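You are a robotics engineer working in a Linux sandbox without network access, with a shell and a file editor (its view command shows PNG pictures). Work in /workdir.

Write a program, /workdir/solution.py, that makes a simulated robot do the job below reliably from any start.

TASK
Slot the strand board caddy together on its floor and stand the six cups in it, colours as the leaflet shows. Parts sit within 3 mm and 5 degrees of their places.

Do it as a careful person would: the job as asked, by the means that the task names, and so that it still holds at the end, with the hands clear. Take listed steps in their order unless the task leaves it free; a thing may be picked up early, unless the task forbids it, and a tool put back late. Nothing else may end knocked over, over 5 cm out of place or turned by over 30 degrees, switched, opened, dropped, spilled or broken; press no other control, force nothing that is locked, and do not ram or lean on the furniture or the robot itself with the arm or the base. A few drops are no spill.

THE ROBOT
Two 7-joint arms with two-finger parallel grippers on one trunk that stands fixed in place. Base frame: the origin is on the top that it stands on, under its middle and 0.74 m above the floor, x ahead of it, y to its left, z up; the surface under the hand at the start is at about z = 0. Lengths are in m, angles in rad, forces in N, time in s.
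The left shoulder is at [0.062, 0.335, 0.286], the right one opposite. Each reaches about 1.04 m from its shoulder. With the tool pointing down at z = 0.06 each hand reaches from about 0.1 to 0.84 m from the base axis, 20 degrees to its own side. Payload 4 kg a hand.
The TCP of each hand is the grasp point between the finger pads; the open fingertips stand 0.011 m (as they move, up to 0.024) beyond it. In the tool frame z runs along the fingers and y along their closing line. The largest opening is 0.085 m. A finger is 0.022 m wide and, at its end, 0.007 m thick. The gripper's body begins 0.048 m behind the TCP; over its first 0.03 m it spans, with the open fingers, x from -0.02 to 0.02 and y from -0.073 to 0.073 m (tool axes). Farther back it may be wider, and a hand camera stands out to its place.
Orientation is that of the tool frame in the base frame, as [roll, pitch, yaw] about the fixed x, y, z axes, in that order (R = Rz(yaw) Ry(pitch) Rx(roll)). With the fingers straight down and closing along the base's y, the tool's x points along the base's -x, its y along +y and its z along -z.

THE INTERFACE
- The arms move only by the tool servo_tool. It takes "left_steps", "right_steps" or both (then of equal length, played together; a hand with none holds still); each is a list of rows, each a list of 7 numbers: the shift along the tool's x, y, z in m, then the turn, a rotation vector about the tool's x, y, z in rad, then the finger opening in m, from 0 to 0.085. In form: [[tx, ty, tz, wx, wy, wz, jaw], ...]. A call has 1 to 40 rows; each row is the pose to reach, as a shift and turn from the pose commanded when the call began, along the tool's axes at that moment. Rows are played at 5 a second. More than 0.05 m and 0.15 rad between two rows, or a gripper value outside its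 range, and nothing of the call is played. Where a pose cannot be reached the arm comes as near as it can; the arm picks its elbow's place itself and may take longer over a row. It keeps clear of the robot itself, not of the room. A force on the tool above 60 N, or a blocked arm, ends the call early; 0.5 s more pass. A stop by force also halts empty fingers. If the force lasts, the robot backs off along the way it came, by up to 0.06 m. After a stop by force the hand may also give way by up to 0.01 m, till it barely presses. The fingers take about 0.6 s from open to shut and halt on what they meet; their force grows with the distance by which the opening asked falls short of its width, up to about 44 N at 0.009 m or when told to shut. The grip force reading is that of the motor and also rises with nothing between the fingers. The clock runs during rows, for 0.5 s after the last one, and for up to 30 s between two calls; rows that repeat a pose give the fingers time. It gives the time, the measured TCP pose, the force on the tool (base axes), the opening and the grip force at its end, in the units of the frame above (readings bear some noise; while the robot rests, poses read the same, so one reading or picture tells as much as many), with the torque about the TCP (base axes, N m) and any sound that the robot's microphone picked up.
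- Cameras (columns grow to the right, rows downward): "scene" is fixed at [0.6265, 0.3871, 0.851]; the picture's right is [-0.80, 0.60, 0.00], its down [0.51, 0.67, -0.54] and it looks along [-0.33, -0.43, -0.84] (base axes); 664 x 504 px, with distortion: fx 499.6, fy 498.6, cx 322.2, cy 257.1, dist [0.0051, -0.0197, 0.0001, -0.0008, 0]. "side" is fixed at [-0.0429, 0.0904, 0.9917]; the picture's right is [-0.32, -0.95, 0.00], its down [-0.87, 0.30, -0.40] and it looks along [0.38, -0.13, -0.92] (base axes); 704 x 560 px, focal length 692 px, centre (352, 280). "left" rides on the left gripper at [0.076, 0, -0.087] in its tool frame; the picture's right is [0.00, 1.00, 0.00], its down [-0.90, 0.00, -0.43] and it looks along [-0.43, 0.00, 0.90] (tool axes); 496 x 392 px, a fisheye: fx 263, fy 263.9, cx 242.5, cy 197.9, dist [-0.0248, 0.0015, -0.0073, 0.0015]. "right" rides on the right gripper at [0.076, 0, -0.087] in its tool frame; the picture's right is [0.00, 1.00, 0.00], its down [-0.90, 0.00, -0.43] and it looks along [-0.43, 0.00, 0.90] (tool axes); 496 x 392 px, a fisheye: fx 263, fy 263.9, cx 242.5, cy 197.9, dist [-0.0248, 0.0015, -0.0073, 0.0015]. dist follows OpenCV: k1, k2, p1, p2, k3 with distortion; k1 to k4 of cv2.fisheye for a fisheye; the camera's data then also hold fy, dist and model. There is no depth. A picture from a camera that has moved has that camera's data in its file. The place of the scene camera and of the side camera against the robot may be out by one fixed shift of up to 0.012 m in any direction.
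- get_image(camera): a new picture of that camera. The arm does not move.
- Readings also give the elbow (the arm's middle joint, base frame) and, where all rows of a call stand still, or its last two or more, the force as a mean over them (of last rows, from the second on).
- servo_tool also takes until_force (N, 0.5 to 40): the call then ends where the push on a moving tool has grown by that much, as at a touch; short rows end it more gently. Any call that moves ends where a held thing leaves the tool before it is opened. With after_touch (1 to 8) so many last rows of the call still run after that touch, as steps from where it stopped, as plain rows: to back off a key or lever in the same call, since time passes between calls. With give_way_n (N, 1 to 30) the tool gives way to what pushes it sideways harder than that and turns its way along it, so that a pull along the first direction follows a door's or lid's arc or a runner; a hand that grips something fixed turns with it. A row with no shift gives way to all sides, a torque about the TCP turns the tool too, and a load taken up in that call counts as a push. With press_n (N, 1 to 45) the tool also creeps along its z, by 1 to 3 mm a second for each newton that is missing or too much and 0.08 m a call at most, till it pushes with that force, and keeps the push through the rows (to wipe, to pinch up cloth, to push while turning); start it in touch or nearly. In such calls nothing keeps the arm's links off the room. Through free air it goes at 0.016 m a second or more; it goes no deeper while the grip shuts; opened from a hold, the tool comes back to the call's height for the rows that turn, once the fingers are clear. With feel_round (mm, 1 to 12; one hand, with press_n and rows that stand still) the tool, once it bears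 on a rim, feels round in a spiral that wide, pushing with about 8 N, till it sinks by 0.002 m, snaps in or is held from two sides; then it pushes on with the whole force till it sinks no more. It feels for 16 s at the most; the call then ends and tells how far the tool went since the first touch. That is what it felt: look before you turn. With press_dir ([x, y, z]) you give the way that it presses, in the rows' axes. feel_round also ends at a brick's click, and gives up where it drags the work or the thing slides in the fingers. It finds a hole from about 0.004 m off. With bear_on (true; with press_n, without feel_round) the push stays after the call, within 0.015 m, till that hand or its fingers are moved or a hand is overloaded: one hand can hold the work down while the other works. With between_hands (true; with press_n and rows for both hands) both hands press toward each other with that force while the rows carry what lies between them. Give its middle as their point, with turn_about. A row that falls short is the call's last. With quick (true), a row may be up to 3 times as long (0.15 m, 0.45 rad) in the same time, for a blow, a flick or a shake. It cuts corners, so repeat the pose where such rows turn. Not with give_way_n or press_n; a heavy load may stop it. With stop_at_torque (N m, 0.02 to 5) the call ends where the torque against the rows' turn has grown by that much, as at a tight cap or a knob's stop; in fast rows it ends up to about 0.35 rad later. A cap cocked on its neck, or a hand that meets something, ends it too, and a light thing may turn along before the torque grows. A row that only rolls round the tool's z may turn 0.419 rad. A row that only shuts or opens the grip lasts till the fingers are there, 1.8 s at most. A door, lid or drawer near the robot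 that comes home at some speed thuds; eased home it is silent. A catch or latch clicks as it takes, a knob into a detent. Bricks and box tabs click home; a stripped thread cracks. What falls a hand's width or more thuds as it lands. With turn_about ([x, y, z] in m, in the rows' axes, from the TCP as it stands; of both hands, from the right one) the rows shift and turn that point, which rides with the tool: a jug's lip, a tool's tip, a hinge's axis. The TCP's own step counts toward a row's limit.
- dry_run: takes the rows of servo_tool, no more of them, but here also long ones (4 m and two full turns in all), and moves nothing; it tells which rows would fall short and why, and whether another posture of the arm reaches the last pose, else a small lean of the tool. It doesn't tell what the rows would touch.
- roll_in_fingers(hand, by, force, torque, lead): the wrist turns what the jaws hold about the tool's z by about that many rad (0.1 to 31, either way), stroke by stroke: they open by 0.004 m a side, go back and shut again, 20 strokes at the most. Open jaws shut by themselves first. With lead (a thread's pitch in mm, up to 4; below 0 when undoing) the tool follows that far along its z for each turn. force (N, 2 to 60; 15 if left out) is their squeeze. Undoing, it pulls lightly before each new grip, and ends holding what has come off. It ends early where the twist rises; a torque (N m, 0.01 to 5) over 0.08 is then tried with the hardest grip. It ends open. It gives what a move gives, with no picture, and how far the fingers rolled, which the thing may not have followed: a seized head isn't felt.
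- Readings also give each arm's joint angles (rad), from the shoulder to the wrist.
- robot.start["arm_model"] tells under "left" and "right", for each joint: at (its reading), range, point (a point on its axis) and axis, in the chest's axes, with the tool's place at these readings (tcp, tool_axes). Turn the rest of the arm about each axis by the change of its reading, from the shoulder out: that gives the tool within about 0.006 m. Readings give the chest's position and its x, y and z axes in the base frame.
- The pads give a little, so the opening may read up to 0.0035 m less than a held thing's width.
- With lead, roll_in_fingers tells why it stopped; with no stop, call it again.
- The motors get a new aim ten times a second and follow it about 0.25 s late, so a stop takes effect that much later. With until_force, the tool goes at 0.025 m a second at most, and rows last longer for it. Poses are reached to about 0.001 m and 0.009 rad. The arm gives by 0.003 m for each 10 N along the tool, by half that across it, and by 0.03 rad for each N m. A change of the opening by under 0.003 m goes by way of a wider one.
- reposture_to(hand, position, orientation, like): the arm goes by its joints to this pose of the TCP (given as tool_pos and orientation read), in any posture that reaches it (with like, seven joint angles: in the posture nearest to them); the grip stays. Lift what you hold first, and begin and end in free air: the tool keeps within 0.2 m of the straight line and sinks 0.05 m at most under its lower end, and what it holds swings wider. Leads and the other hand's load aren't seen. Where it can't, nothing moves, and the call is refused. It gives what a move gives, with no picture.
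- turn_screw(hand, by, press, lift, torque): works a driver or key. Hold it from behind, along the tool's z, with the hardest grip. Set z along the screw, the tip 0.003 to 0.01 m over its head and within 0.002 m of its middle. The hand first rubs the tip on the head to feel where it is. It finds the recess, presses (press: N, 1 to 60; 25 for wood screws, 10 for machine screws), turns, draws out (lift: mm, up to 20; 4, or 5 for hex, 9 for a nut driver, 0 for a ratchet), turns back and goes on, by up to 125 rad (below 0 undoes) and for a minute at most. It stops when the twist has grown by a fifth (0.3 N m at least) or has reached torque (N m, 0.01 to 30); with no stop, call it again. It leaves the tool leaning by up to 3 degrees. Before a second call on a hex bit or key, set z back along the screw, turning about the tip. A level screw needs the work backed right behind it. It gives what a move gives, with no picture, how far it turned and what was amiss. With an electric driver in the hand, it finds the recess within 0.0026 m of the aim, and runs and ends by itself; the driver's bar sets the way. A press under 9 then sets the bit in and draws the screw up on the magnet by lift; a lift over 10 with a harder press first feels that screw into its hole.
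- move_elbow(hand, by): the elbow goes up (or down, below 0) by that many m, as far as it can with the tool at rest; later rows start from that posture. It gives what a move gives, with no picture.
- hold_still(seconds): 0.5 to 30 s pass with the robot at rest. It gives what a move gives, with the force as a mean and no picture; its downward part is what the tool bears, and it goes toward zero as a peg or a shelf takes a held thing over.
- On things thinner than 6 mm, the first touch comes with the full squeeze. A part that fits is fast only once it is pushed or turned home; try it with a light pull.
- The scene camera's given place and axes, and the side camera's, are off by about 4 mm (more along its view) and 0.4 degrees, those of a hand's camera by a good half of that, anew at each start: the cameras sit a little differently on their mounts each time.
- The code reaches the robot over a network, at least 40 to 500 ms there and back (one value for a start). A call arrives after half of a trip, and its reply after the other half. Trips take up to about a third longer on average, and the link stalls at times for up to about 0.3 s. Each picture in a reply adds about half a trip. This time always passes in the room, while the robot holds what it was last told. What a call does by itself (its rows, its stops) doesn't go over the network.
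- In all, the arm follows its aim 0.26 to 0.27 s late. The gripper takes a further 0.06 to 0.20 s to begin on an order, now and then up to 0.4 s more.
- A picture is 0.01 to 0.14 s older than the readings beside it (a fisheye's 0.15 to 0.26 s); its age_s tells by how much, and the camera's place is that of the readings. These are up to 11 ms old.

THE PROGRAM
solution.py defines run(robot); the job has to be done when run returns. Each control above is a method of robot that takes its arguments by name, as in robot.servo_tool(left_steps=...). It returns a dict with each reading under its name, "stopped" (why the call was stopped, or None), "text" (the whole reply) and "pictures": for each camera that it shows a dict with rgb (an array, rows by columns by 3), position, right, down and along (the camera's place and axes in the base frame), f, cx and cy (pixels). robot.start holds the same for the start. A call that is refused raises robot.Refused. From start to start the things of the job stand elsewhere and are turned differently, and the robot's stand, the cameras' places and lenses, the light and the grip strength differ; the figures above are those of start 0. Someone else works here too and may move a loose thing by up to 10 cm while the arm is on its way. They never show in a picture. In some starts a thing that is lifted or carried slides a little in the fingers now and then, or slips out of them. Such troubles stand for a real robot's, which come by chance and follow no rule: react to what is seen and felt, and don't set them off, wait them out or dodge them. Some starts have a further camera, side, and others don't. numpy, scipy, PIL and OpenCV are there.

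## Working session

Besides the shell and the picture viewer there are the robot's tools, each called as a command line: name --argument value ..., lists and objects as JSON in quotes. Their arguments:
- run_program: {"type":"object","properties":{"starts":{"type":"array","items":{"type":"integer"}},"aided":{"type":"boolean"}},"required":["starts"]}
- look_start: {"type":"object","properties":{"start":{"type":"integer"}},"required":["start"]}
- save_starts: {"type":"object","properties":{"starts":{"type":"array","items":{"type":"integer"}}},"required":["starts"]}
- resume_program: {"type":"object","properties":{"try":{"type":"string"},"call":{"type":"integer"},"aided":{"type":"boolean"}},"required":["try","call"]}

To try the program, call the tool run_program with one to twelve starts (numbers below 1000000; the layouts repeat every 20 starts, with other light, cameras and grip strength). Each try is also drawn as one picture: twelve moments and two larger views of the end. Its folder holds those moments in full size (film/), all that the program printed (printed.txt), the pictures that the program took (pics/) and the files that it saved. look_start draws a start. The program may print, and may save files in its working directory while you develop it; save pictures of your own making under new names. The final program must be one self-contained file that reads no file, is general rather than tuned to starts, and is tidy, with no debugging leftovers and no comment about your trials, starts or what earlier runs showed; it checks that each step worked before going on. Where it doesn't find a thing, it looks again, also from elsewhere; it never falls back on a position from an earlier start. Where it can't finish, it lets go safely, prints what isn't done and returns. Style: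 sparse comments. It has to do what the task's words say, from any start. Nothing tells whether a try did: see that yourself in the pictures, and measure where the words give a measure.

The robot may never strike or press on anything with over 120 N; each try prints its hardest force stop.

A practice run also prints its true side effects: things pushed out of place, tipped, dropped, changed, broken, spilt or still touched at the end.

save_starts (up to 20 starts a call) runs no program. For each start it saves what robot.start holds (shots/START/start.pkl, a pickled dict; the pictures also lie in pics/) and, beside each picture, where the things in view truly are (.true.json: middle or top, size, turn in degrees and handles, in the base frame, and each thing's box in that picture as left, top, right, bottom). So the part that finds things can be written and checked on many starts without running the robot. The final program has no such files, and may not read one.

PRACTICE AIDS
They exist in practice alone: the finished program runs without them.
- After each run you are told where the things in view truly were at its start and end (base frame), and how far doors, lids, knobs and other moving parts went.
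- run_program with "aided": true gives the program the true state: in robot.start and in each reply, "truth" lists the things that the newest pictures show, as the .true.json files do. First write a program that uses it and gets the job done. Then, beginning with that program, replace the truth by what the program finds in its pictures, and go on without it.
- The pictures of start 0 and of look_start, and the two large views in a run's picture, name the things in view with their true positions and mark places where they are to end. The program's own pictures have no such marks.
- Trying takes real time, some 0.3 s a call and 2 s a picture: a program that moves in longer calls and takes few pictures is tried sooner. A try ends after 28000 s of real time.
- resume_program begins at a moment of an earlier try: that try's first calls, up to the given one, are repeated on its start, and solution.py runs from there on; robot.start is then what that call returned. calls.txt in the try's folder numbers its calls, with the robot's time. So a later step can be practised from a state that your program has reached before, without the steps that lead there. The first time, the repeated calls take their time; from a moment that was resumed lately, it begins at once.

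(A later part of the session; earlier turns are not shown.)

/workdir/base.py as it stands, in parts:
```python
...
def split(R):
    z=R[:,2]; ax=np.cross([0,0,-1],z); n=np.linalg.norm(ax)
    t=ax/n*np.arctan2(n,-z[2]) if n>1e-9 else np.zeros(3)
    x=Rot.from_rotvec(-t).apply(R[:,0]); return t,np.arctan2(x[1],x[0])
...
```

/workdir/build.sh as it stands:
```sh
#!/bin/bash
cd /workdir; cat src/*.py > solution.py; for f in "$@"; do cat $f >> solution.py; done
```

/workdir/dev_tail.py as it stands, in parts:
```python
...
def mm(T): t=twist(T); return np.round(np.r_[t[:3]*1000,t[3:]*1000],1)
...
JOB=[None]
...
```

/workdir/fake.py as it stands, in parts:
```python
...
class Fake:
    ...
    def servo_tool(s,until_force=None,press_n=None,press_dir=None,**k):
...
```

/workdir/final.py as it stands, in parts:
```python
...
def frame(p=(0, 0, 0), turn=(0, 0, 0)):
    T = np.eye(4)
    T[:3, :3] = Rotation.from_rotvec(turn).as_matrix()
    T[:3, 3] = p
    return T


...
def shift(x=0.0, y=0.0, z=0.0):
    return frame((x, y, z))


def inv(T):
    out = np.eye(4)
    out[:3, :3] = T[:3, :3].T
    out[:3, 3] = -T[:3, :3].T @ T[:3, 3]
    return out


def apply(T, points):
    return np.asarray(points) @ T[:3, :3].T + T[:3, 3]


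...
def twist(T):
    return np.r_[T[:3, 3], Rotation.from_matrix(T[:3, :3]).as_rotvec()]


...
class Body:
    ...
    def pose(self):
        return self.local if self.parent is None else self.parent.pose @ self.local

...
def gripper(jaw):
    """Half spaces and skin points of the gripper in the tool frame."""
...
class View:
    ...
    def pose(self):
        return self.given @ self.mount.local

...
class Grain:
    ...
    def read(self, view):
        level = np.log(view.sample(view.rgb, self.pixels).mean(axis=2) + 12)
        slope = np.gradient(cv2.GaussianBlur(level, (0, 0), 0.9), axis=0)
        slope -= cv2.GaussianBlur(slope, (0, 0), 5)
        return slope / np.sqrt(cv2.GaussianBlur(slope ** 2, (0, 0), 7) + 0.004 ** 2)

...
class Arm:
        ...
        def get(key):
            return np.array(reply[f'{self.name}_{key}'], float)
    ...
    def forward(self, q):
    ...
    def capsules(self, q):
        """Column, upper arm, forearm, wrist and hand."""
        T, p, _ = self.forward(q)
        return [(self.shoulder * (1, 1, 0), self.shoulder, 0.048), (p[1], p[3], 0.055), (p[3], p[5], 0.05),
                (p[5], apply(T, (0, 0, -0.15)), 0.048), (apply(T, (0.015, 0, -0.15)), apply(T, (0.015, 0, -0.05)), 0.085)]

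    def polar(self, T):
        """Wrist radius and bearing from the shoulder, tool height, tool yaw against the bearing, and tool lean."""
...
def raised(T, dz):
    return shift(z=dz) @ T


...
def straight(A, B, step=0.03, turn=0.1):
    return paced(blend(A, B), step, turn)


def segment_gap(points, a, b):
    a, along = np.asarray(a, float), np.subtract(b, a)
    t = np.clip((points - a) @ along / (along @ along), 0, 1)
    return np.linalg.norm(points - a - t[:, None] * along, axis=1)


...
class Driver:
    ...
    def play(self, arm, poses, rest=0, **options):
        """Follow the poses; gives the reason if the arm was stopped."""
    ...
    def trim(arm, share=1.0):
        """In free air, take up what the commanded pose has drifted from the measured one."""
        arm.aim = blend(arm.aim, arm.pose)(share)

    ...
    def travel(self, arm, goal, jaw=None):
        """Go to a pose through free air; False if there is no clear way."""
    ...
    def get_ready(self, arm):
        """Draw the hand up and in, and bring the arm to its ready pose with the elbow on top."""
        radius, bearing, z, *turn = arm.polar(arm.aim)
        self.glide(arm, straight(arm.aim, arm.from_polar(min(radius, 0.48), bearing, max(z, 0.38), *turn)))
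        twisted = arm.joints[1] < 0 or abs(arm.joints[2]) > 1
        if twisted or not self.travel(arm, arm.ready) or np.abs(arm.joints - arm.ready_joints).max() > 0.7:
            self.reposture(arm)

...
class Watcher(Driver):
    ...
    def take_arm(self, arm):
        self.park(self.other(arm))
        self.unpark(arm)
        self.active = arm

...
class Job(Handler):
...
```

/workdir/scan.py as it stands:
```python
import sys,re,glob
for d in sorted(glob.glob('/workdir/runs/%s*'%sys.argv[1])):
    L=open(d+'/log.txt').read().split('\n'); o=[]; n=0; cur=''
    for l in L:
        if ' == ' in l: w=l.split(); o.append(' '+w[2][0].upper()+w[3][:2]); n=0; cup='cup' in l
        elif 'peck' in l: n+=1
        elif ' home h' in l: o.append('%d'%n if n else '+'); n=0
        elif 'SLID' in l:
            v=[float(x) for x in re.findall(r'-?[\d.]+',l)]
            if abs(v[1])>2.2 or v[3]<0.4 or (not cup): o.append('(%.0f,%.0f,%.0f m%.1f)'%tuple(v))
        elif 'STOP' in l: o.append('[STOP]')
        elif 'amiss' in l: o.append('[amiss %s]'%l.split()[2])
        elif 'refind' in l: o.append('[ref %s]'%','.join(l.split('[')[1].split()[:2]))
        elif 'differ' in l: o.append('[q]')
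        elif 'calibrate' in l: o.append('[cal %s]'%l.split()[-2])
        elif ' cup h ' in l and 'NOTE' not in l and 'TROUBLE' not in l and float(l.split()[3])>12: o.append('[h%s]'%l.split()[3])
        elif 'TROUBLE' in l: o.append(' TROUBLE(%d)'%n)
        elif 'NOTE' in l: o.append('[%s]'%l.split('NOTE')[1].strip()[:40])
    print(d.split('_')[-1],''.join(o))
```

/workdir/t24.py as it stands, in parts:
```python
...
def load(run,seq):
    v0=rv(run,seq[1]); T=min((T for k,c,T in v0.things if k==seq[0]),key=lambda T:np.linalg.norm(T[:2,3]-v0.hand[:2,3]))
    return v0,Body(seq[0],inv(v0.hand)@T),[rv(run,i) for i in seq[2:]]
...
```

```bash
cd /workdir && python scan.py 035 | cut -c1-760; echo; tail -25 runs/035_start266/log.txt | cut -c1-220
```

```text
start266 [reposture right [ 0.3   0.11  0.18  1.38][cal 0.98][cal 0.99] Lsi1 Rsi1 Rcr[dropped cross board 15 16 [185.2 -59.2 1][recover the cross board slipped out of t][ref 0.5,2.9][found cross board 1.14 [186. -40.  65.] ] Rcr[ref -17.8,-4.5]1 Rcr1 Rcr1 Rha2 Lcr1 Lha(0,0,-10 m0.8)1 Lye[q][recover there is no way to the yellow cu] Rye[recover the left arm cannot get out of t] Rye[recover the left arm cannot get out of t] Rye[recover the left arm cannot get out of t] Rye[recover the left arm cannot get out of t] Rye[recover the left arm cannot get out of t] Rye[recover the left arm cannot get out of t] Rye[recover the left arm cannot get out of t] Rye[recover the left arm cannot get out of t] Rye[recover the left arm cannot get out of t] TROUBLE(0) R
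start268 [cal 0.99][cal 0.98] Lsi(0,7,0 m0.6)1 Rsi1 Rcr1 Rcr(-0,2,0 m0.6)1 Lcr[dropped cross board 13 20 [417.4  94.1 1][recover the cross board slipped out of t][found cross board 1.42 [405. 133.  11.] ] Lcr Rcr[half way][half way][half way][recover there is no way to the cross boa] Lcr Rcr[STOP][recover the cross board slipped out of t][found cross board 1.52 [ 240. -123.    4] Lcr Rcr[half way][half way][half way]1 Lha1 Lcr1 Lha(1,3,0 m0.8)1 Lye[dropped yellow cup 7 11 [324.9 -23.5 145][recover the yellow cup slipped out of th][found yellow cup 1.81 [ 181. -136.   24.][found yellow cup 1.57 [ 181. -135.   25.] Lye Lye Lye Lbl Rre[dropped red cup 1 1 [ 427.8 -335.8  178.][recover the red cup slipped out of the r][found red cup 1.83 [ 379. -450.   4
start269 [cal 0.98][cal 0.97] Rsi1 Rsi1 Rcr(0,3,0 m0.7)1 Rcr(0,6,0 m0.6)1 Rcr1 Rha[dropped handle board 7 9 [201.7 286.5 16][recover the handle board slipped out of ][ref -0.2,0.2][found handle board 1.65 [176. 293.  26.]] Rha Lha[recover the left hand cannot take the ha] TROUBLE(0)
start270 [reposture right [ 0.32  0.1   0.2   1.39][cal 0.98][cal 0.96] Lsi1 Rsi1 Rcr1 Rcr1 Rcr1 Rha1 Rcr[dropped cross board 12 16 [ 364.7 -168.1][recover the cross board slipped out of t][found cross board 1.40 [ 392. -148.   60] Lcr Rcr[half way][half way][half way][half way]1 Rha1 Rye Rye[dropped yellow cup 8 12 [ 403.9 -158.2  ][recover the yellow cup slipped out of th][found yellow cup 1.82 [ 449. -209.   27.] Rye[q] Rbl[ref -0.6,0.1] Rre Lre[ref 0.4,0.][dropped red cup 1 1 [ 206.1 -115.   196.][recover the red cup slipped out of the l][found red cup 1.88 [133.   5.  24.] [0.2][found red cup 1.82 [134.   5.  25.] [0.1] Rre Lre Lbl
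start271 [reposture left [ 0.31  0.11  0.19  1.38 ][cal 0.96][cal 0.99] Rsi1 Rsi1 Rcr1 Rcr1 Rcr1 Rha1 Rcr1 Rha[dropped handle board 10 14 [368.7  63.5 ][recover the handle board slipped out of ][found handle board 1.58 [377.  71.  60.]] Lha Rha1 Rye Rye[q][dropped yellow cup 1 1 [ 391.1 -263.   1][recover the yellow cup slipped out of th][found yellow cup 1.94 [ 419. -260.   31.] Rye Rbl[dropped blue cup 1 1 [307.8  64.2 250.4]][recover the blue cup slipped out of the ][found blue cup 1.89 [281. 181.  48.] [1.] Lbl Lbl Lre Lre Lbl
start272 [cal 1.00][cal 1.00] Lsi1[slid [-38.1   1.2  -1.5   2.2   3.    3.]+ Lsi1 Lcr1 Lcr1 Lcr1 Lha[dropped handle board 10 11 [147.7  85.7 ][recover the handle board slipped out of ][found handle board 1.61 [107.  65.  19.]] TROUBLE(0)
start273 [reposture right [ 0.23  0.11  0.09  1.38][cal 0.99][cal 0.96] Lsi[dropped side board 13 16 [ 440.5 -109.2 ](-0,0,0 m0.2)(-0,0,0 m0.2)(-0,0,0 m0.2)(-0,0,0 m0.2)(-0,0,0 m0.1)(-0,0,0 m0.2)(-0,0,0 m0.2)(-0,0,0 m0.2)(-0,0,0 m0.2)(-0,0,0 m0.2)(-0,0,0 m0.2)(-0,0,0 m0.2)(-0,0,0 m0.2)(-0,0,0 m0.2)(-0,0,0 m0.2)[recover the side board does not go in][h24.0] Lsi(-0,-0,15 m0.8)(-9,3,169 m0.5)(8,2,0 m0.3)2(-0,-0,0 m0.2)+(-0,-0,0 m0.2)+(-0,-0,0 m0.2)(-0,-0,0 m0.3)(-0,-0,0 m0.2)1(-0,-0,0 m0.2)+(-0,-0,0 m0.2)+(-0,-0,0 m0.2)(-0,-0,0 m0.2)(-0,-0,0 m0.2)1(-0,-0,0 m0.2)+(-0,-0,0 m0.2)+(-0,-0,0 m0.2)(-0,-0,0 m0.3)(-0,-0,0 m0.2)1(-0,-0,0 m0.2)+(-0,-0,0 m0.2)+(-0,-0,0 m0.2)(-0,-0,0 m0.2)(-0,-0,0 m0.2)1(-0,-0,0 m0.2)+(-0,-0,0 m0.2)+(-0,-0,0 m0.2)(-0,-0,0 m0.3)(-0,-
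start275 [reposture right [ 0.31  0.11  0.19  1.38][cal 0.98][cal 0.95] Lsi1 Rsi1 Rcr1 Rcr1 Rcr1 Rha[dropped handle board 3 9 [344.1 230.3 17][recover the handle board slipped out of ][found handle board 1.76 [377. 216.  82.]] Rha1 Rcr1 Rha1 Rye Rye Rbl[dropped blue cup 5 13 [458.5 -50.5 166.3][recover the blue cup slipped out of the ][found blue cup 1.90 [480. -78.  31.] [-0] Rbl Rbl[found blue cup 1.89 [ 484. -154.   31.] ] Rbl Rre(0,0,0 m0.0) Rre(0,0,0 m0.3) Rre[ref 0.2,-0.2] Lbl[dropped blue cup 23 31 [ 287.9 -198.6  1][recover the blue cup slipped out of the ][found blue cup 1.79 [ 207. -264.   26.] ] Lbl Lbl Lbl(0,0,0 m0.0)

1095 NOTE recover the left arm cannot get out of the way
1099 == right red cup [   24.7    -3.5    66.9 -2129.1  2137.4   255.4] to [ 238.3 -193.8   12.     0.     0.  1711.5] w 0.0028
1099 NOTE recover the left arm cannot get out of the way
1105 == right red cup [   3.5   24.7   66.9 3087.5   -6.  -309.8] to [ 238.3 -193.8   12.     0.     0.   140.7] w 0.0028
1105 NOTE recover the left arm cannot get out of the way
1109 == right red cup [    3.5   -24.7    66.9 -3087.5    -6.    309.8] to [ 238.3 -193.8   12.     0.     0.   140.7] w 0.0028
1109 NOTE recover the left arm cannot get out of the way
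1115 == right red cup [    3.5   -24.7    66.9 -3087.5    -6.    309.8] to [ 238.3 -193.8   12.     0.     0.   140.7] w 0.0028
1115 NOTE recover the left arm cannot get out of the way
1120 TROUBLE the left arm cannot get out of the way None
CHECKPOINT tNone t 1120.0
   keep#96 end
   keep#97 end
   keep#98 end
1120 TROUBLE no arm can bring the blue cup to its place None
CHECKPOINT tNone t 1120.0
   keep#99 end
   keep#100 end
   keep#101 end
1120 TROUBLE the caddy cannot be looked over None
CHECKPOINT tNone t 1120.0
   keep#102 end
   keep#103 end
   keep#104 end
1156 MEM 295 (-1, -1)
```

View /workdir/runs/035_start266/film.png

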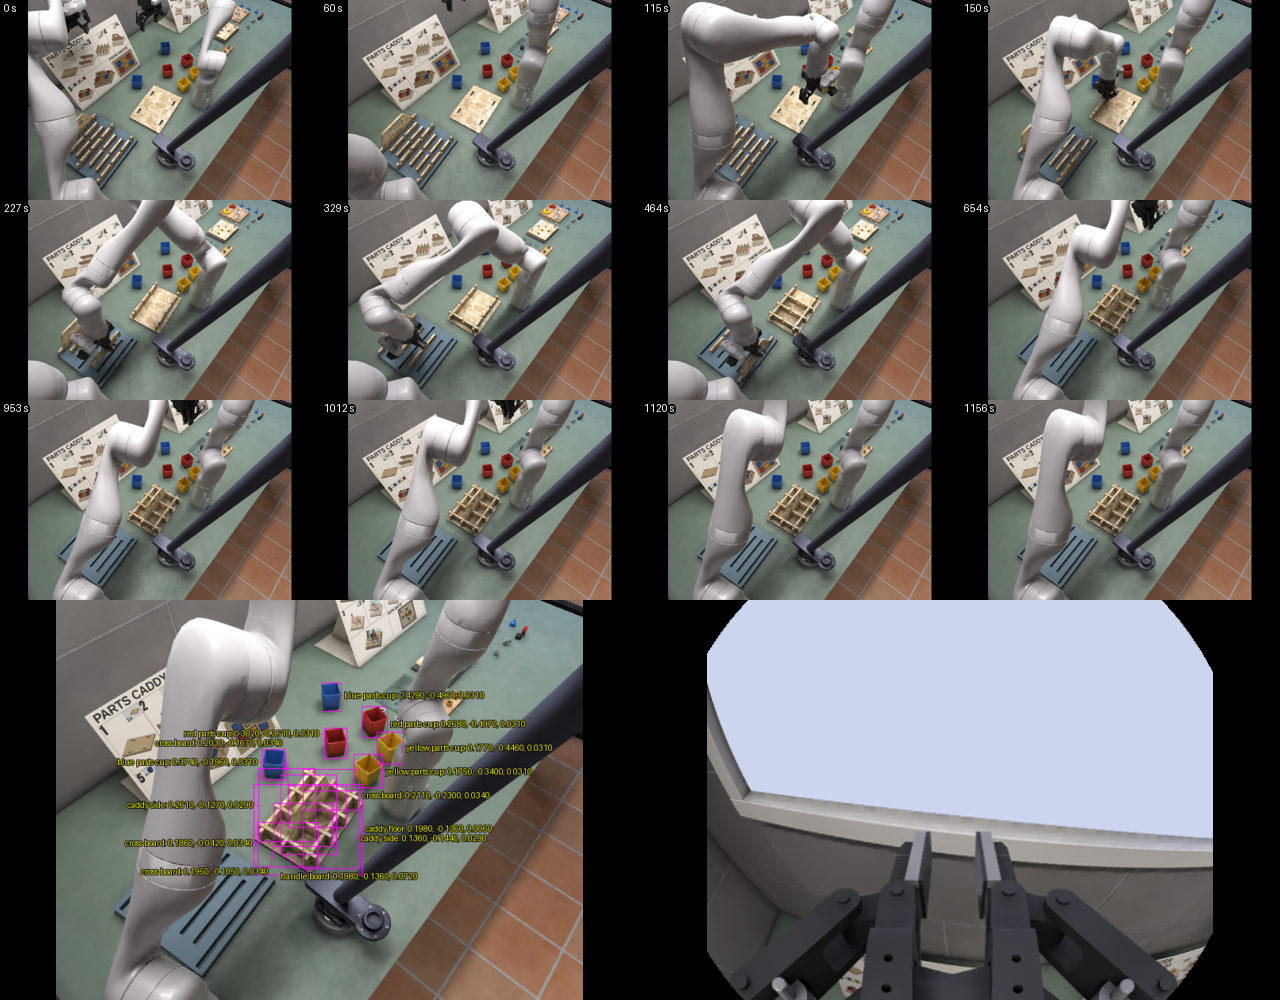

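```bash
cd /workdir && grep -n "== left yellow" -B4 -A12 runs/035_start266/log.txt | cut -c1-260 | head -40; sed -n '/^ *29[0-9]/,$p' runs/035_start266/calls.txt | head -5 | cut -c1-200; tail -42 runs/035_start266/calls.txt | cut -c1-230 | head -30
```

```text
173-584    seat cross board [ 0.5 -0.2 -0.3] at [ 194.3 -104.8   33.7] off 0.6 turn 0.3 ag 0.92 like 0.99 0.78
174-584    seat cross board [-0.2 -0.3 -0.3] at [ 202.5 -167.3   33.7] off 0.5 turn 0.4 ag 0.98 like 0.99 0.83
175-584    seat cross board [-0.4 -0.5 -0.7] at [ 211.1 -229.9   33.3] off 0.9 turn 0.3 ag 0.96 like 0.99 0.93
176-584    seat handle board [ 0.2 -0.9 -0.6] at [ 198.4 -136.8   71.4] off 1.1 turn 0.6 ag 0.70 like 1.00 0.99
177:584 == left yellow cup [   24.7     3.5    66.9  2102.8 -2094.7   169.9] to [  229.4  -131.4    12.      0.      0.  -1430.1] w 0.0028
178-   joints differ [ 1.29  0.91 -0.19  0.32  0.08  1.74  0.2 ] expected [ 1.25  0.91 -0.17  1.01  0.06  1.05  0.19]
179-597 NOTE recover there is no way to the yellow cup
180-599 == right yellow cup [   5.6    0.    63.5 3062.4   -0.  -700.9] to [ 229.4 -131.4   12.     0.     0.   140.7] w 0.0506
181-599 NOTE recover the left arm cannot get out of the way
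182-603 == right yellow cup [    7.6   -24.6    67.6 -3025.5   -13.4   692.5] to [ 229.4 -131.4   12.     0.     0.   140.7] w 0.0028
183-603 NOTE recover the left arm cannot get out of the way
184-609 == right yellow cup [   7.6   24.6   67.6 3025.5  -13.4 -692.5] to [ 229.4 -131.4   12.     0.     0.   140.7] w 0.0028
185-609 NOTE recover the left arm cannot get out of the way
186-614 == right yellow cup [   24.6    -7.6    67.6 -1977.4  1995.    493.1] to [ 229.4 -131.4   12.     0.     0.  1711.5] w 0.0028
187-614 NOTE recover the left arm cannot get out of the way
188-621 == right yellow cup [   5.6    0.    70.5 3062.4   -0.  -700.9] to [ 229.4 -131.4   12.     0.     0.   140.7] w 0.0506
189-621 NOTE recover the left arm cannot get out of the way
290 1098.9 s servo_tool
291 1104.7 s servo_tool
292 1109.4 s servo_tool
293 1115.3 s servo_tool
294 1120.0 s servo_tool
264 983.1 s servo_tool
265 989.0 s servo_tool
266 997.3 s servo_tool
267 1005.7 s servo_tool
268 1011.9 s servo_tool
269 1012.0 s get_image
270 1012.2 s get_image
271 1012.4 s get_image
272 1016.0 s servo_tool
273 1023.1 s servo_tool
274 1026.6 s servo_tool
275 1033.3 s servo_tool
276 1039.9 s servo_tool
277 1048.2 s servo_tool
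278 1055.5 s servo_tool
279 1062.1 s servo_tool
280 1066.6 s servo_tool
281 1073.6 s servo_tool
282 1073.7 s get_image
283 1073.9 s get_image
284 1074.1 s get_image
285 1077.5 s servo_tool
286 1082.8 s servo_tool
287 1088.0 s servo_tool
288 1091.2 s servo_tool
289 1094.7 s servo_tool
290 1098.9 s servo_tool
291 1104.7 s servo_tool
292 1109.4 s servo_tool
293 1115.3 s servo_tool
```

```bash
cd /workdir && grep -n " 5[6-9][0-9]\.[0-9] s" runs/035_start266/calls.txt | cut -c1-100 | tail -14; sed -n 1,158p src/e_driver.py | grep -n "LOG" | cut -c1-200; cat fake.py | head -70; ls runs/035_start266 | grep view | tail -50 | head -20 | tr '\n' ' '
```

```text
220:220 562.4 s servo_tool
221:221 564.0 s servo_tool
222:222 566.9 s servo_tool
223:223 567.0 s get_image
224:224 573.5 s servo_tool
225:225 573.6 s get_image
226:226 578.5 s servo_tool
227:227 578.6 s get_image
228:228 583.6 s servo_tool
229:229 583.7 s get_image
230:230 594.2 s servo_tool
231:231 595.7 s servo_tool
232:232 597.1 s servo_tool
233:233 598.9 s servo_tool
43:            LOG('stopped', arm, stopped, options)
103:                LOG('joints', arm, found[1])
110:                    LOG('say', 'NOTE half way')
150:        LOG('say', 'NOTE reposture', arm.name, arm.joints.round(2), arm.ready_joints.round(2))
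# kinematic stand-in: checks the planning on all layouts
import sys,time,glob,os,types
exec(''.join(open(f).read() for f in sorted(glob.glob(os.environ.get('SRC','/workdir/src')+'/*.py')))+open('dev_tail.py').read())
def LOG(what,*a):
    if what=='say' and a[0].startswith('NOTE'): print(' [',*a,']',end='')
    if what=='say' and a[0]=='==': g=JOB[0].lastmove.grip; print(' %s%s%s%s(%.0f)'%(a[1][0].upper(),a[2].split()[0][:2],'p' if g.width<0.003 else '',('/%.1f'%np.arccos(-g.pose[2,2])).replace('/0.0',''),time.time()-T0[0]),end='',flush=True); T0[0]=time.time()
T0=[0]
class Fake:
    class Refused(Exception): pass
    def __init__(s,start):
        s.start=start; s.state=dict(start); s.arms={n:Arm(n,start) for n in('left','right')}; s.rows=0
    def servo_tool(s,until_force=None,press_n=None,press_dir=None,**k):
        (key,rows),=k.items(); a=s.arms[key[:-6]]; base=a.aim; assert len(rows)<=40
        last=np.eye(4); s.rows+=len(rows)+3
        for r in rows:
            D=frame(r[:3],r[3:6]); d=apart(last,D); assert d[0]<0.05 and d[1]<0.15,d; last=D
            a.aim=base@D; q=a.follow(a.joints,a.aim)
            if q is None: print('     unreachable',mm(a.aim)[:3])
            else: a.joints=q
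        return s.report(a,rows[-1][6] or JOB[0].lastmove.grip.width)
    def move_elbow(s,hand,by):
        a=s.arms[hand]; a.joints=a.elbow_up(a.joints); print('^',end=''); return s.report(a,s.state[hand+'_opening'])
    def reposture_to(s,hand,position,orientation,like):
        a=s.arms[hand]; a.joints=np.array(like); a.aim=a.ready; return s.report(a,s.state[hand+'_opening'])
    def report(s,a,jaw):
        n=a.name; s.state.update({n+'_tool_pos':a.aim[:3,3],n+'_orientation':Rotation.from_matrix(a.aim[:3,:3]).as_euler('xyz'),n+'_joint angles':a.joints,n+'_opening':jaw,'stopped':None})
        return dict(s.state)
_p=Job.carry_out
def carry_out(s,moves):
    s.lastmove=moves[0]; return _p(s,moves)
Job.carry_out=carry_out
Job.measure=lambda *a:None
Job.locate=lambda *a:True
Job.latest=None
Job.glance=lambda *a,**k:None
Job.mark_held=lambda *a,**k:None
Job.look=lambda *a,**k:True
Job.view=lambda *a:None
class Fit:
    def __init__(s,*a,**k): pass
    def agreement(s,*a,**k): return 1,100
_g=Job.glide
def glide(s,arm,poses):
    poses=list(poses)
    if arm.held and poses:
        z=[apply(T@arm.held.local,arm.held.shape.corners)[:,2].min()*1000 for T in poses]; print('<%d %.0f/%.0f>'%(len(z),np.mean(z),max(z)),end='')
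    _g(s,arm,poses)
Job.glide=glide
_F=Findings
def make(s):
    r=Fake(_pk.load(open(f'shots/{s}/start.pkl','rb')))
    job=Job(r); JOB[0]=job
    p='ck/found%d.pkl'%s
    if not os.path.exists(p):
        f=_F([job.as_view(n,pic) for n,pic in r.start['pictures'].items()]); _pk.dump((f.table,f.corner,f.clearance),open(p,'wb'))
    f=_F.__new__(_F); f.table,f.corner,f.clearance=_pk.load(open(p,'rb')); f.elbow_room=f.clearance
    j=types.SimpleNamespace(things=[]); from_truth(j,s)
    f.floor,f.rack,f.boards,f.cups,f.missing=j.floor,j.rack,j.boards,j.cups,[]; f.leaflets=[b for b in j.things if b.kind=='leaflet']
    f.pattern=('blue','yellow','red','red','yellow','blue')
    globals()['Findings']=lambda v:f
    return job
view055.pkl view056.pkl view057.pkl view058.pkl view059.pkl view060.pkl view061.pkl view062.pkl view063.pkl view064.pkl view065.pkl view066.pkl view067.pkl view068.pkl view069.pkl view070.pkl view071.pkl view072.pkl view073.pkl view074.pkl 
```

```bash
cd /workdir && grep -n "look#\|keep#\|calibrate#" runs/035_start266/log.txt | sed -n '48,62p' | cut -c1-90; cat > t59.py <<'E'
exec(open('fake.py').read().split('class Fit:')[0])
st=_pk.load(open('shots/6/start.pkl','rb'))
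a=Arm('left',st); b=Arm('right',st)
for q in ([1.29,0.91,-0.19,0.32,0.08,1.74,0.2],[1.25,0.91,-0.17,1.01,0.06,1.05,0.19]):
    T,p,_=a.forward(np.array(q)); print(mm(T),np.round(a.polar(T),2),'wrist',p[5].round(3),'elbow',p[3].round(3))
print(a.limits, b.park_joints.round(2), [ (np.round(x,2),np.round(y,2),r) for x,y,r in b.capsules(b.park_joints)])
E
OMP_NUM_THREADS=1 python t59.py; sed -n 92,116p src/e_driver.py
```

```text
104:409 look#56 floor [0.3 0.1 0.  0.  0.  0.6] sd [0.05 0.05 0.   0.   0.   0.51] ag 0.99
105:409 look#57 floor [-0.1 -0.   0.   0.   0.  -0.5] sd [0.05 0.05 0.   0.   0.   0.52] a
109:416 look#58 rack [-0.3  0.1  0.   0.   0.   1.2] sd [0.12 0.04 0.   0.   0.   0.79] ag
110:419 look#59 rack [-0.   0.1  0.   0.   0.   0.2] sd [0.11 0.05 0.   0.   0.   0.75] ag
113:424 look#60 handle board [-0.1  0.7  0.   0.   0.   0.6] sd [0.28 0.12 0.   0.   0.   
115:431 look#61 rack [ 0.3 -0.2  0.   0.   0.   0.2] sd [0.13 0.1  0.   0.   0.   1.41] ag
121:450 look#62 rack [0.  0.3 0.  0.  0.  0.4] sd [0.13 0.11 0.   0.   0.   1.4 ] ag 0.83 
122:453 look#63 rack [0.  0.1 0.  0.  0.  0.9] sd [0.12 0.11 0.   0.   0.   1.33] ag 0.87 
126:464 look#64 rack [ 0.   0.2  0.   0.   0.  -1.2] sd [0.12 0.1  0.   0.   0.   1.34] ag
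128:471 look#65 rack [-0.4 -0.4  0.   0.   0.   2.6] sd [0.13 0.06 0.   0.   0.   0.85] ag
130:489 look#66 rack [1.1 0.3 0.  0.  0.  3.2] sd [0.08 0.05 0.   0.   0.   0.69] ag 0.99 
131:492 look#67 rack [-0.1 -0.2  0.   0.   0.  -0.9] sd [0.08 0.04 0.   0.   0.   0.69] ag
134:497 look#68 cross board [ 0.3  0.1  0.   0.  -0.   1.2] sd [0.19 0.13 0.   0.   0.   2
136:505 look#69 floor [ 0.3 -0.3  0.   0.   0.   5.1] sd [0.06 0.06 0.   0.   0.   0.65] a
138:515 look#70 floor [-0.2  0.3  0.   0.   0.   0.1] sd [0.06 0.05 0.   0.   0.   0.58] a
[  202.3  -334.8   348.7  2102.3 -2108.    158.3] [ 0.63 -1.32  0.35 -0.25 -0.04  0.19] wrist [ 0.214 -0.277  0.652] elbow [0.157 0.013 0.545]
[  200.4  -335.8   137.8  2115.  -2088.5   159.2] [ 0.63 -1.32  0.14 -0.23 -0.04  0.19] wrist [ 0.213 -0.277  0.441] elbow [0.17  0.017 0.545]
[[-3.05433  3.05433]
 [-2.19911  2.19911]
 [-3.05433  3.05433]
 [ 0.03491  2.53073]
 [-3.05433  3.05433]
 [-2.04204  2.04204]
 [-3.05433  3.05433]] [ 0.36 -0.08  0.17  0.91  0.05  1.06 -0.02] [(array([ 0.06, -0.33,  0.  ]), array([ 0.06, -0.33,  0.29]), 0.048), (array([ 0.06, -0.34,  0.29]), array([ 0.03, -0.35,  0.71]), 0.055), (array([ 0.03, -0.35,  0.71]), array([ 0.26, -0.3 ,  0.92]), 0.05), (array([ 0.26, -0.3 ,  0.92]), array([ 0.41, -0.28,  0.87]), 0.048), (array([ 0.41, -0.28,  0.88]), array([ 0.51, -0.26,  0.85]), 0.085)]

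    def travel(self, arm, goal, jaw=None):
        """Go to a pose through free air; False if there is no clear way."""
        width = arm.opening if arm.held else jaw or arm.jaw
        load = None if arm.held is None else apply(arm.held.local, arm.held.shape.skin)
        room = self.room(arm)
        for attempt in range(5):
            self.lift_elbow(arm, 0.015 if attempt else 0.08)
            if found := room.route(arm, arm.joints, arm.aim, goal, width, load):
                arm.jaw = jaw or arm.jaw
                self.glide(arm, found[0])
                LOG('joints', arm, found[1])
                return self.settle(arm, goal)
            if attempt in (1, 2, 3):  # The elbow drifts on a long way: go half of it and lift the elbow anew.
                if not (ideal := room.route(arm, arm.elbow_up(arm.joints), arm.aim, goal, width, load)):
                    break
                half = ideal[0][:len(ideal[0]) // 2]
                if room.trace(arm, arm.joints, half, width, -0.002, load) is not None:
                    LOG('say', 'NOTE half way')
                    arm.jaw = jaw or arm.jaw
                    self.glide(arm, half)
        return False

    def set_jaw(self, arm, jaw):
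        arm.jaw = jaw
```

```bash
cd /workdir && cat > x9.py <<'E'

def run(robot):
    r=robot.start; print(r['text'][:900])
    rows=[[0,0,0.03*k,0,0,0,0.014] for k in range(1,8)]
    T=frame(r['left_tool_pos'],Rotation.from_euler('xyz',r['left_orientation']).as_rotvec())
    o=robot.dry_run(left_steps=[[0.0]*6+[0.014]]); print('DRY0',o['text'][:700])
    o=robot.servo_tool(left_steps=[[0.0]*6+[0.014]]*3); print('STILL',o['text'][:600])
    o=robot.servo_tool(left_steps=[[0,0,-0.04*k,0,0,0,0.014] for k in range(1,6)]); print('UP',o['text'][:600])
    o=robot.servo_tool(left_steps=[[0,0,0.03*k,0,0,0,0.014] for k in range(1,6)]); print('DOWN',o['text'][:600])
E
./build.sh dev_tail.py x9.py
```

```text
(no output)
```

resume_program --try "035_start266" --call 230

```text
start 266: the program ran to its end; ended at 592 s after 4 calls; force stops 0; side effects: none; picture: runs/036_start266/film.png
truly, at the start (base frame, m): caddy floor middle [0.203, -0.154, 0.006], turned 100.0 degrees; caddy side middle [0.15, 0.16, 0.034], turned -82.0 degrees; caddy side middle [0.257, 0.175, 0.034], turned -82.0 degrees; cross board middle [0.186, 0.165, 0.028], turned -82.0 degrees; cross board middle [0.222, 0.17, 0.028], turned -82.0 degrees; cross board middle [0.293, 0.18, 0.028], turned -82.0 degrees; cross board middle [0.329, 0.185, 0.028], turned -82.0 degrees; handle board middle [0.364, 0.189, 0.066], turned -82.0 degrees; red parts cup middle [0.302, -0.361, 0.031], turned -38.0 degrees; red parts cup middle [0.268, -0.497, 0.031], turned -113.0 degrees; yellow parts cup middle [0.177, -0.446, 0.031], turned -19.0 degrees; yellow parts cup middle [0.175, -0.34, 0.031], turned -12.0 degrees; blue parts cup middle [0.374, -0.196, 0.031], turned -144.0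 degrees; blue parts cup middle [0.429, -0.496, 0.031], turned -41.0 degrees; caddy leaflet middle [0.563, -0.11, 0.133], turned -90.0 degrees; spacer sleeve middle [0.285, -0.565, 0.011], turned -90.0 degrees
truly, at the end (base frame, m): caddy floor middle [0.203, -0.153, 0.006], turned 100.0 degrees; caddy side middle [0.14, -0.161, 0.04], turned 100.0 degrees; caddy side middle [0.266, -0.141, 0.029], turned -80.0 degrees; cross board middle [0.187, -0.055, 0.058], turned -171.0 degrees; cross board middle [0.223, 0.17, 0.028], turned -82.0 degrees; cross board middle [0.295, 0.18, 0.028], turned -82.0 degrees; cross board middle [0.207, -0.226, 0.085], turned -172.0 degrees; handle board middle [0.201, 0.166, 0.047], turned -82.0 degrees; red parts cup middle [0.302, -0.361, 0.031], turned -38.0 degrees; red parts cup middle [0.268, -0.497, 0.031], turned -113.0 degrees; yellow parts cup middle [0.177, -0.446, 0.031], turned -19.0 degrees; yellow parts cup middle [0.175, -0.34, 0.031], turned -12.0 degrees; blue parts cup middle [0.374, -0.196, 0.031], turned -144.0 degrees; blue parts cup middle [0.429, -0.496, 0.031], turned -41.0 degrees; spacer sleeve middle [0.23, -0.565, 0.011], turned -90.0 degrees; spacer sleeve middle [0.285, -0.565, 0.011], turned -90.0 degrees
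 0.194, 2.014, 0.412]
left_elbow: [0.1555, -0.0047, 0.527]
left hand out of reach, approached as far as the arm can: row 19 (row 19: joint 4, 6 at its end (1 is at the shoulder); short by 0.015 m and 0.105 rad)
right_tool_pos: [0.5469, -0.2588, 0.8666]
right_orientation: [-3.119, -1.258, 0.129]
right_force: [-0.8, -0.1, 0.6]
right_moment: [-0.01, -0.01, 0.0]
right_opening: 0.0224
right_grasp_force: 0.1
right_joint angles: [0.689, 0.021, 0.616, 0.604, -0.084, 1.262, 0.031]
right_elbow: [0.073, -0.3273, 0.7058]
left joints allow a turn about the tool's z of: [0.349, -3.316]
chest position: [-0.0002, -0.0001, 0.286]
chest axes: [[1.0, 0.0, 0.0], [0.0
DRY0 every row is in reach
STILL t: 582.9
left_tool_pos: [0.188, -0.305, 0.3902]
left_orientation: [3.096, -0.157, -1.794]
left_force: [0.1, -0.4, 0.3]
left_mean force: [-0.06, 0.09, -0.15]
left_moment: [0.01, 0.03, 0.01]
left_opening: 0.0144
left_grasp_force: 0.1
left_joint angles: [1.312, 0.972, -0.325, 0.031, 0.194, 2.016, 0.414]
left_elbow: [0.1518, -0.0012, 0.5232]
right_tool_pos: [0.5469, -0.2588, 0.8667]
right_orientation: [-3.119, -1.258, 0.129]
right_force: [0.1, 0.6, 0.0]
right_mean force: [-0.09, -0.04, -0.15]
right_moment: [0.02, 0.01, 0.01]
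right_opening: 0.0224
right_grasp_force: 0.0
right_joint angles: [0.689, 
UP t: 590.1
left_tool_pos: [0.1894, -0.304, 0.4078]
left_orientation: [3.11, -0.188, -1.794]
left_force: [-0.2, -0.2, 1.4]
left_moment: [0.01, 0.01, 0.02]
left_opening: 0.0144
left_grasp_force: 0.0
left_joint angles: [1.311, 0.955, -0.531, 0.021, 0.398, 2.012, 0.412]
left_elbow: [0.1537, -0.002, 0.5317]
left hand out of reach, approached as far as the arm can: row 1 (row 1: joint 3, 4, 6 at its end (1 is at the shoulder); short by 0.022 m and 0.035 rad)
right_tool_pos: [0.5469, -0.2588, 0.8666]
right_orientation: [-3.119, -1.258, 0.129]
right_force: [-1.2, 0.2, -0.3]
right_moment: [-0.01, 0.01, -
DOWN t: 591.8
left_tool_pos: [0.1822, -0.3202, 0.3132]
left_orientation: [3.11, -0.19, -1.796]
left_force: [0.1, -0.2, -0.8]
left_moment: [0.0, 0.03, 0.05]
left_opening: 0.0144
left_grasp_force: 0.0
left_joint angles: [1.166, 0.846, -0.571, 0.646, 0.337, 1.548, 0.291]
left_elbow: [0.19, 0.0439, 0.5684]
left hand out of reach, approached as far as the arm can: row 4 (row 4: the arm would meet the other arm; short by 0.023 m and 0.0 rad)
right_tool_pos: [0.5468, -0.2589, 0.8667]
right_orientation: [-3.119, -1.258, 0.129]
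right_force: [-0.6, 0.4, -0.9]
right_moment: [0.0, 0.0, -0.01]
right_opening: 0.
```

```bash
cd /workdir && cat > x9.py <<'E'

def why(o):
    t=o['text']; return [l[:150] for l in t.split('\n') if 'reach' in l or 'meet' in l or 'short' in l]
def run(robot):
    job=Job(robot); JOB[0]=job; job.walls=np.array([0.9,0.9]); L,R=job.arms
    for arm in sorted(job.arms, key=lambda a: a.pose[1, 3] / a.shoulder[1]): job.get_ready(arm)
    job.take_arm(L); print('right',R.joints.round(2),mm(R.pose))
    G=frame((0.2004,-0.3358,0.138),(2.115,-2.0885,0.1592))
    print(job.travel(L,raised(G,0.21),0.014),L.joints.round(2),mm(L.pose),why(job.reply))
    job.play(L,straight(L.aim,G),rest=3); print('DOWN',L.joints.round(2),mm(L.pose),why(job.reply))
    job.trim(L); job.play(L,straight(L.aim,shift(0.06,0.06,0.15)@G),rest=3); job.trim(L); print('BACK',L.joints.round(2),mm(L.pose),why(job.reply))
    room=job.room(L)
    for dx in (0.03,0.015,0,-0.015):
      for dy in (0,0.05):
        top=shift(dx,dy,0.19)@G; way=straight(L.aim,top); n=len(way); way+=[raised(top,-0.01*k) for k in range(1,24)]
        rows=[[*map(float,twist(inv(L.aim)@T)),0.014] for T in way]
        o=robot.dry_run(left_steps=rows)
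        g=[min(segment_gap(apply(T,gripper(0.014)[1]),a,b).min()-r for a,b,r in room.other_arm) for T in way[n:]]
        print(dx,dy,n,'gap mm',np.int32(np.array(g[::4])*1000),o['text'][:170].replace('\n',' | '))
E
./build.sh dev_tail.py x9.py
```

```text
(no output)
```

run_program --starts '[266]'

```text
start 266: the program ran to its end; ended at 37 s after 18 calls; force stops 0; side effects: none; picture: runs/037_start266/film.png
truly, at the start (base frame, m): caddy floor middle [0.203, -0.154, 0.006], turned 100.0 degrees; caddy side middle [0.15, 0.16, 0.034], turned -82.0 degrees; caddy side middle [0.257, 0.175, 0.034], turned -82.0 degrees; cross board middle [0.186, 0.165, 0.028], turned -82.0 degrees; cross board middle [0.222, 0.17, 0.028], turned -82.0 degrees; cross board middle [0.293, 0.18, 0.028], turned -82.0 degrees; cross board middle [0.329, 0.185, 0.028], turned -82.0 degrees; handle board middle [0.364, 0.189, 0.066], turned -82.0 degrees; red parts cup middle [0.302, -0.361, 0.031], turned -38.0 degrees; red parts cup middle [0.268, -0.497, 0.031], turned -113.0 degrees; yellow parts cup middle [0.177, -0.446, 0.031], turned -19.0 degrees; yellow parts cup middle [0.175, -0.34, 0.031], turned -12.0 degrees; blue parts cup middle [0.374, -0.196, 0.031], turned -144.0 degrees; blue parts cup middle [0.429, -0.496, 0.031], turned -41.0 degrees; caddy leaflet middle [0.563, -0.11, 0.133], turned -90.0 degrees; spacer sleeve middle [0.285, -0.565, 0.011], turned -90.0 degrees
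truly, at the end (base frame, m): caddy floor middle [0.203, -0.154, 0.006], turned 100.0 degrees; caddy side middle [0.15, 0.16, 0.034], turned -82.0 degrees; caddy side middle [0.257, 0.175, 0.034], turned -82.0 degrees; cross board middle [0.186, 0.165, 0.028], turned -82.0 degrees; cross board middle [0.222, 0.17, 0.028], turned -82.0 degrees; cross board middle [0.293, 0.18, 0.028], turned -82.0 degrees; cross board middle [0.329, 0.185, 0.028], turned -82.0 degrees; handle board middle [0.364, 0.189, 0.066], turned -82.0 degrees; red parts cup middle [0.302, -0.361, 0.031], turned -38.0 degrees; red parts cup middle [0.268, -0.497, 0.031], turned -113.0 degrees; yellow parts cup middle [0.177, -0.446, 0.031], turned -19.0 degrees; yellow parts cup middle [0.175, -0.34, 0.031], turned -12.0 degrees; blue parts cup middle [0.374, -0.196, 0.031], turned -144.0 degrees; blue parts cup middle [0.429, -0.496, 0.031], turned -41.0 degrees; caddy leaflet middle [0.563, -0.11, 0.133], turned -90.0 degrees; spacer sleeve middle [0.285, -0.565, 0.011], turned -90.0 degrees
right [ 0.4  -0.09  0.21  0.92  0.05  1.05 -0.02] [  547.6  -257.7   819.7 -2467.3  -187.4 -1785.6]
True [ 1.34  0.91  0.15  0.3  -0.22  1.76  0.24] [  202.5  -336.5   348.3  2115.7 -2087.6   152.4] []
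DOWN [ 1.38  0.9   0.14  1.02 -0.23  1.06  0.35] [  199.9  -335.8   137.2  2114.7 -2089.9   160.7] []
BACK [ 1.27  0.7   0.16  0.92 -0.22  1.37  0.44] [  258.8  -275.6   287.9  2114.7 -2089.9   160.7] []
0.03 0 5 gap mm [53 49 46 46 54 54] every row is in reach
0.03 0.05 4 gap mm [62 58 55 54 60 60] every row is in reach
0.015 0 5 gap mm [38 34 31 31 39 39] every row is in reach
0.015 0.05 4 gap mm [48 44 41 40 46 46] every row is in reach
0 0 5 gap mm [23 19 16 16 24 24] every row is in reach
0 0.05 4 gap mm [34 31 28 27 32 32] every row is in reach
-0.015 0 6 gap mm [8 5 1 2 9 9] every row is in reach
-0.015 0.05 5 gap mm [22 18 15 14 19 19] every row is in reach
```

```bash
cd /workdir && python - <<'E'
import pickle,numpy as np
np.set_printoptions(precision=3,suppress=True,linewidth=200)
for n in (80,81,82,83):
    d=pickle.load(open('runs/035_start266/view%03d.pkl'%n,'rb'))
    print(n,d.get('label'),[(np.array(b).round(2).tolist()) for a,b,r in d['links'][3:]])
E
grep -n "== right handle" -A40 runs/035_start269/log.txt | cut -c1-200 | grep -v "look#\|keep#" | head -30
```

```text
80 None [[0.06, 0.33, 0.29], [0.08, 0.12, 0.65], [0.23, -0.12, 0.51], [0.06, -0.33, 0.29], [0.04, -0.37, 0.7], [0.26, -0.3, 0.92], [0.41, -0.28, 0.87], [0.51, -0.26, 0.85]]
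81 None [[0.06, 0.33, 0.29], [0.08, 0.12, 0.65], [0.23, -0.12, 0.51], [0.06, -0.33, 0.29], [0.04, -0.37, 0.7], [0.26, -0.3, 0.92], [0.41, -0.28, 0.87], [0.51, -0.26, 0.85]]
82 None [[0.06, 0.33, 0.29], [0.13, 0.11, 0.64], [0.21, -0.16, 0.51], [0.06, -0.33, 0.29], [0.04, -0.37, 0.7], [0.26, -0.3, 0.92], [0.41, -0.28, 0.87], [0.51, -0.26, 0.85]]
83 None [[0.06, 0.33, 0.29], [0.18, 0.15, 0.65], [0.17, -0.13, 0.51], [0.06, -0.33, 0.29], [0.04, -0.37, 0.7], [0.26, -0.3, 0.92], [0.41, -0.28, 0.87], [0.51, -0.26, 0.85]]
83:354 == right handle board [    2.1    -0.    109.8    -0.  -2971.6    -0. ] to [  190.7   287.2     6.     -0.     -0.  -1578. ] w 0.009
86-368 down err [-0.3 -0.8  0.5  1.4  1.   1.1] aim [ 0.  0. -0.] F [-0.3  0.6  0.7] M [-0.01  0.01 -0.  ] op 22.4 
87-370 shut err [-0.2 -0.7  0.3  1.4  1.   1.1] aim [ 0.  0. -0.] F [ 0.2 -0.3  0.3] M [-0.01 -0.02  0.03] op 8.7 
89-374 lifted err [-0.3 -0.5  0.4  1.4  1.   1.1] aim [0. 0. 0.] F [-0.4 -0.4  1.2] M [ 0.01 -0.02  0.01] op 8.7 
90-378 NOTE dropped handle board 7 9 [201.7 286.5 163.2] now [189.2 285.5 161.9] 
91-380 NOTE recover the handle board slipped out of the right hand
99-407 refind rack [-0.2  0.2  0.   0.   0.   0.8] 1.4860007029266231
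100-407    guess 3896 ag 0.87 2495 share 0.79 [  235.6   291.9    26.   1194.6 -1227.7 -1225.4] [-0.5 -0.2 -0.2  2.1  1.8  7.3]
101-407    guess 3231 ag 0.87 2495 share 0.79 [  235.6   291.9    26.   1194.6 -1227.8 -1225.4] [ -1.7  -4.3  -0.8 -12.4   9.1  12.2]
102-407    guess -125 ag 0.33 172 share 0.03 [  272.4   -14.2     8.   1061.2 -1538.2 -1542.8] [ -2.9  -0.6  -0.3  54.2  36.6 -34.7]
103-407    guess -231 ag 0.21 10 share 0.01 [ 241.1  -31.5    4.2  -29.   -18.8 1783.9] [  0.7   1.2  -3.7 -17.3  46.3  53.4]
104-407 NOTE found handle board 1.65 [176. 293.  26.] [-1.    0.02  0.  ] spot [254. 292.  30.]
105:407 == right handle board [  103.     18.8    22.      0.   2221.4 -2221.4] to [  401.2  -136.7   257.6   271.2 -1012.1 -2443.5] w 0.044
106-407 == left handle board [   0.     0.   108.3 3141.6    0.     0. ] to [  298.8   285.9     6.     -0.     -0.  -1577.7] w 0.009
108-454 down err [ 0.3  0.3  0.1 -2.9  2.2 -2.3] aim [ 0.  0. -0.] F [ 0.2 -0.5 -0.3] M [-0.01 -0.02  0.  ] op 55.2 
109-455 shut err [ 0.2  0.4 -0.2 -2.8  2.3  4.7] aim [ 0.  0. -0.] F [ 0.3 -0.  -0.3] M [0.   0.02 0.01] op 43.7 
110-459 lifted err [-0.4  0.4 -0.1 -4.8 -1.7  4.8] aim [0. 0. 0.] F [0.2 0.7 1. ] M [-0.06 -0.1   0.02] op 43.7 
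113-491 NOTE recover the left hand cannot take the handle board over
114-513    cup h 2.3 [0.6 0.  0.6]
115-518 TROUBLE the handle board lies where no hand can take it None
116-CHECKPOINT tNone t 518.2
120-555 MEM 296 (-1, -1)
```

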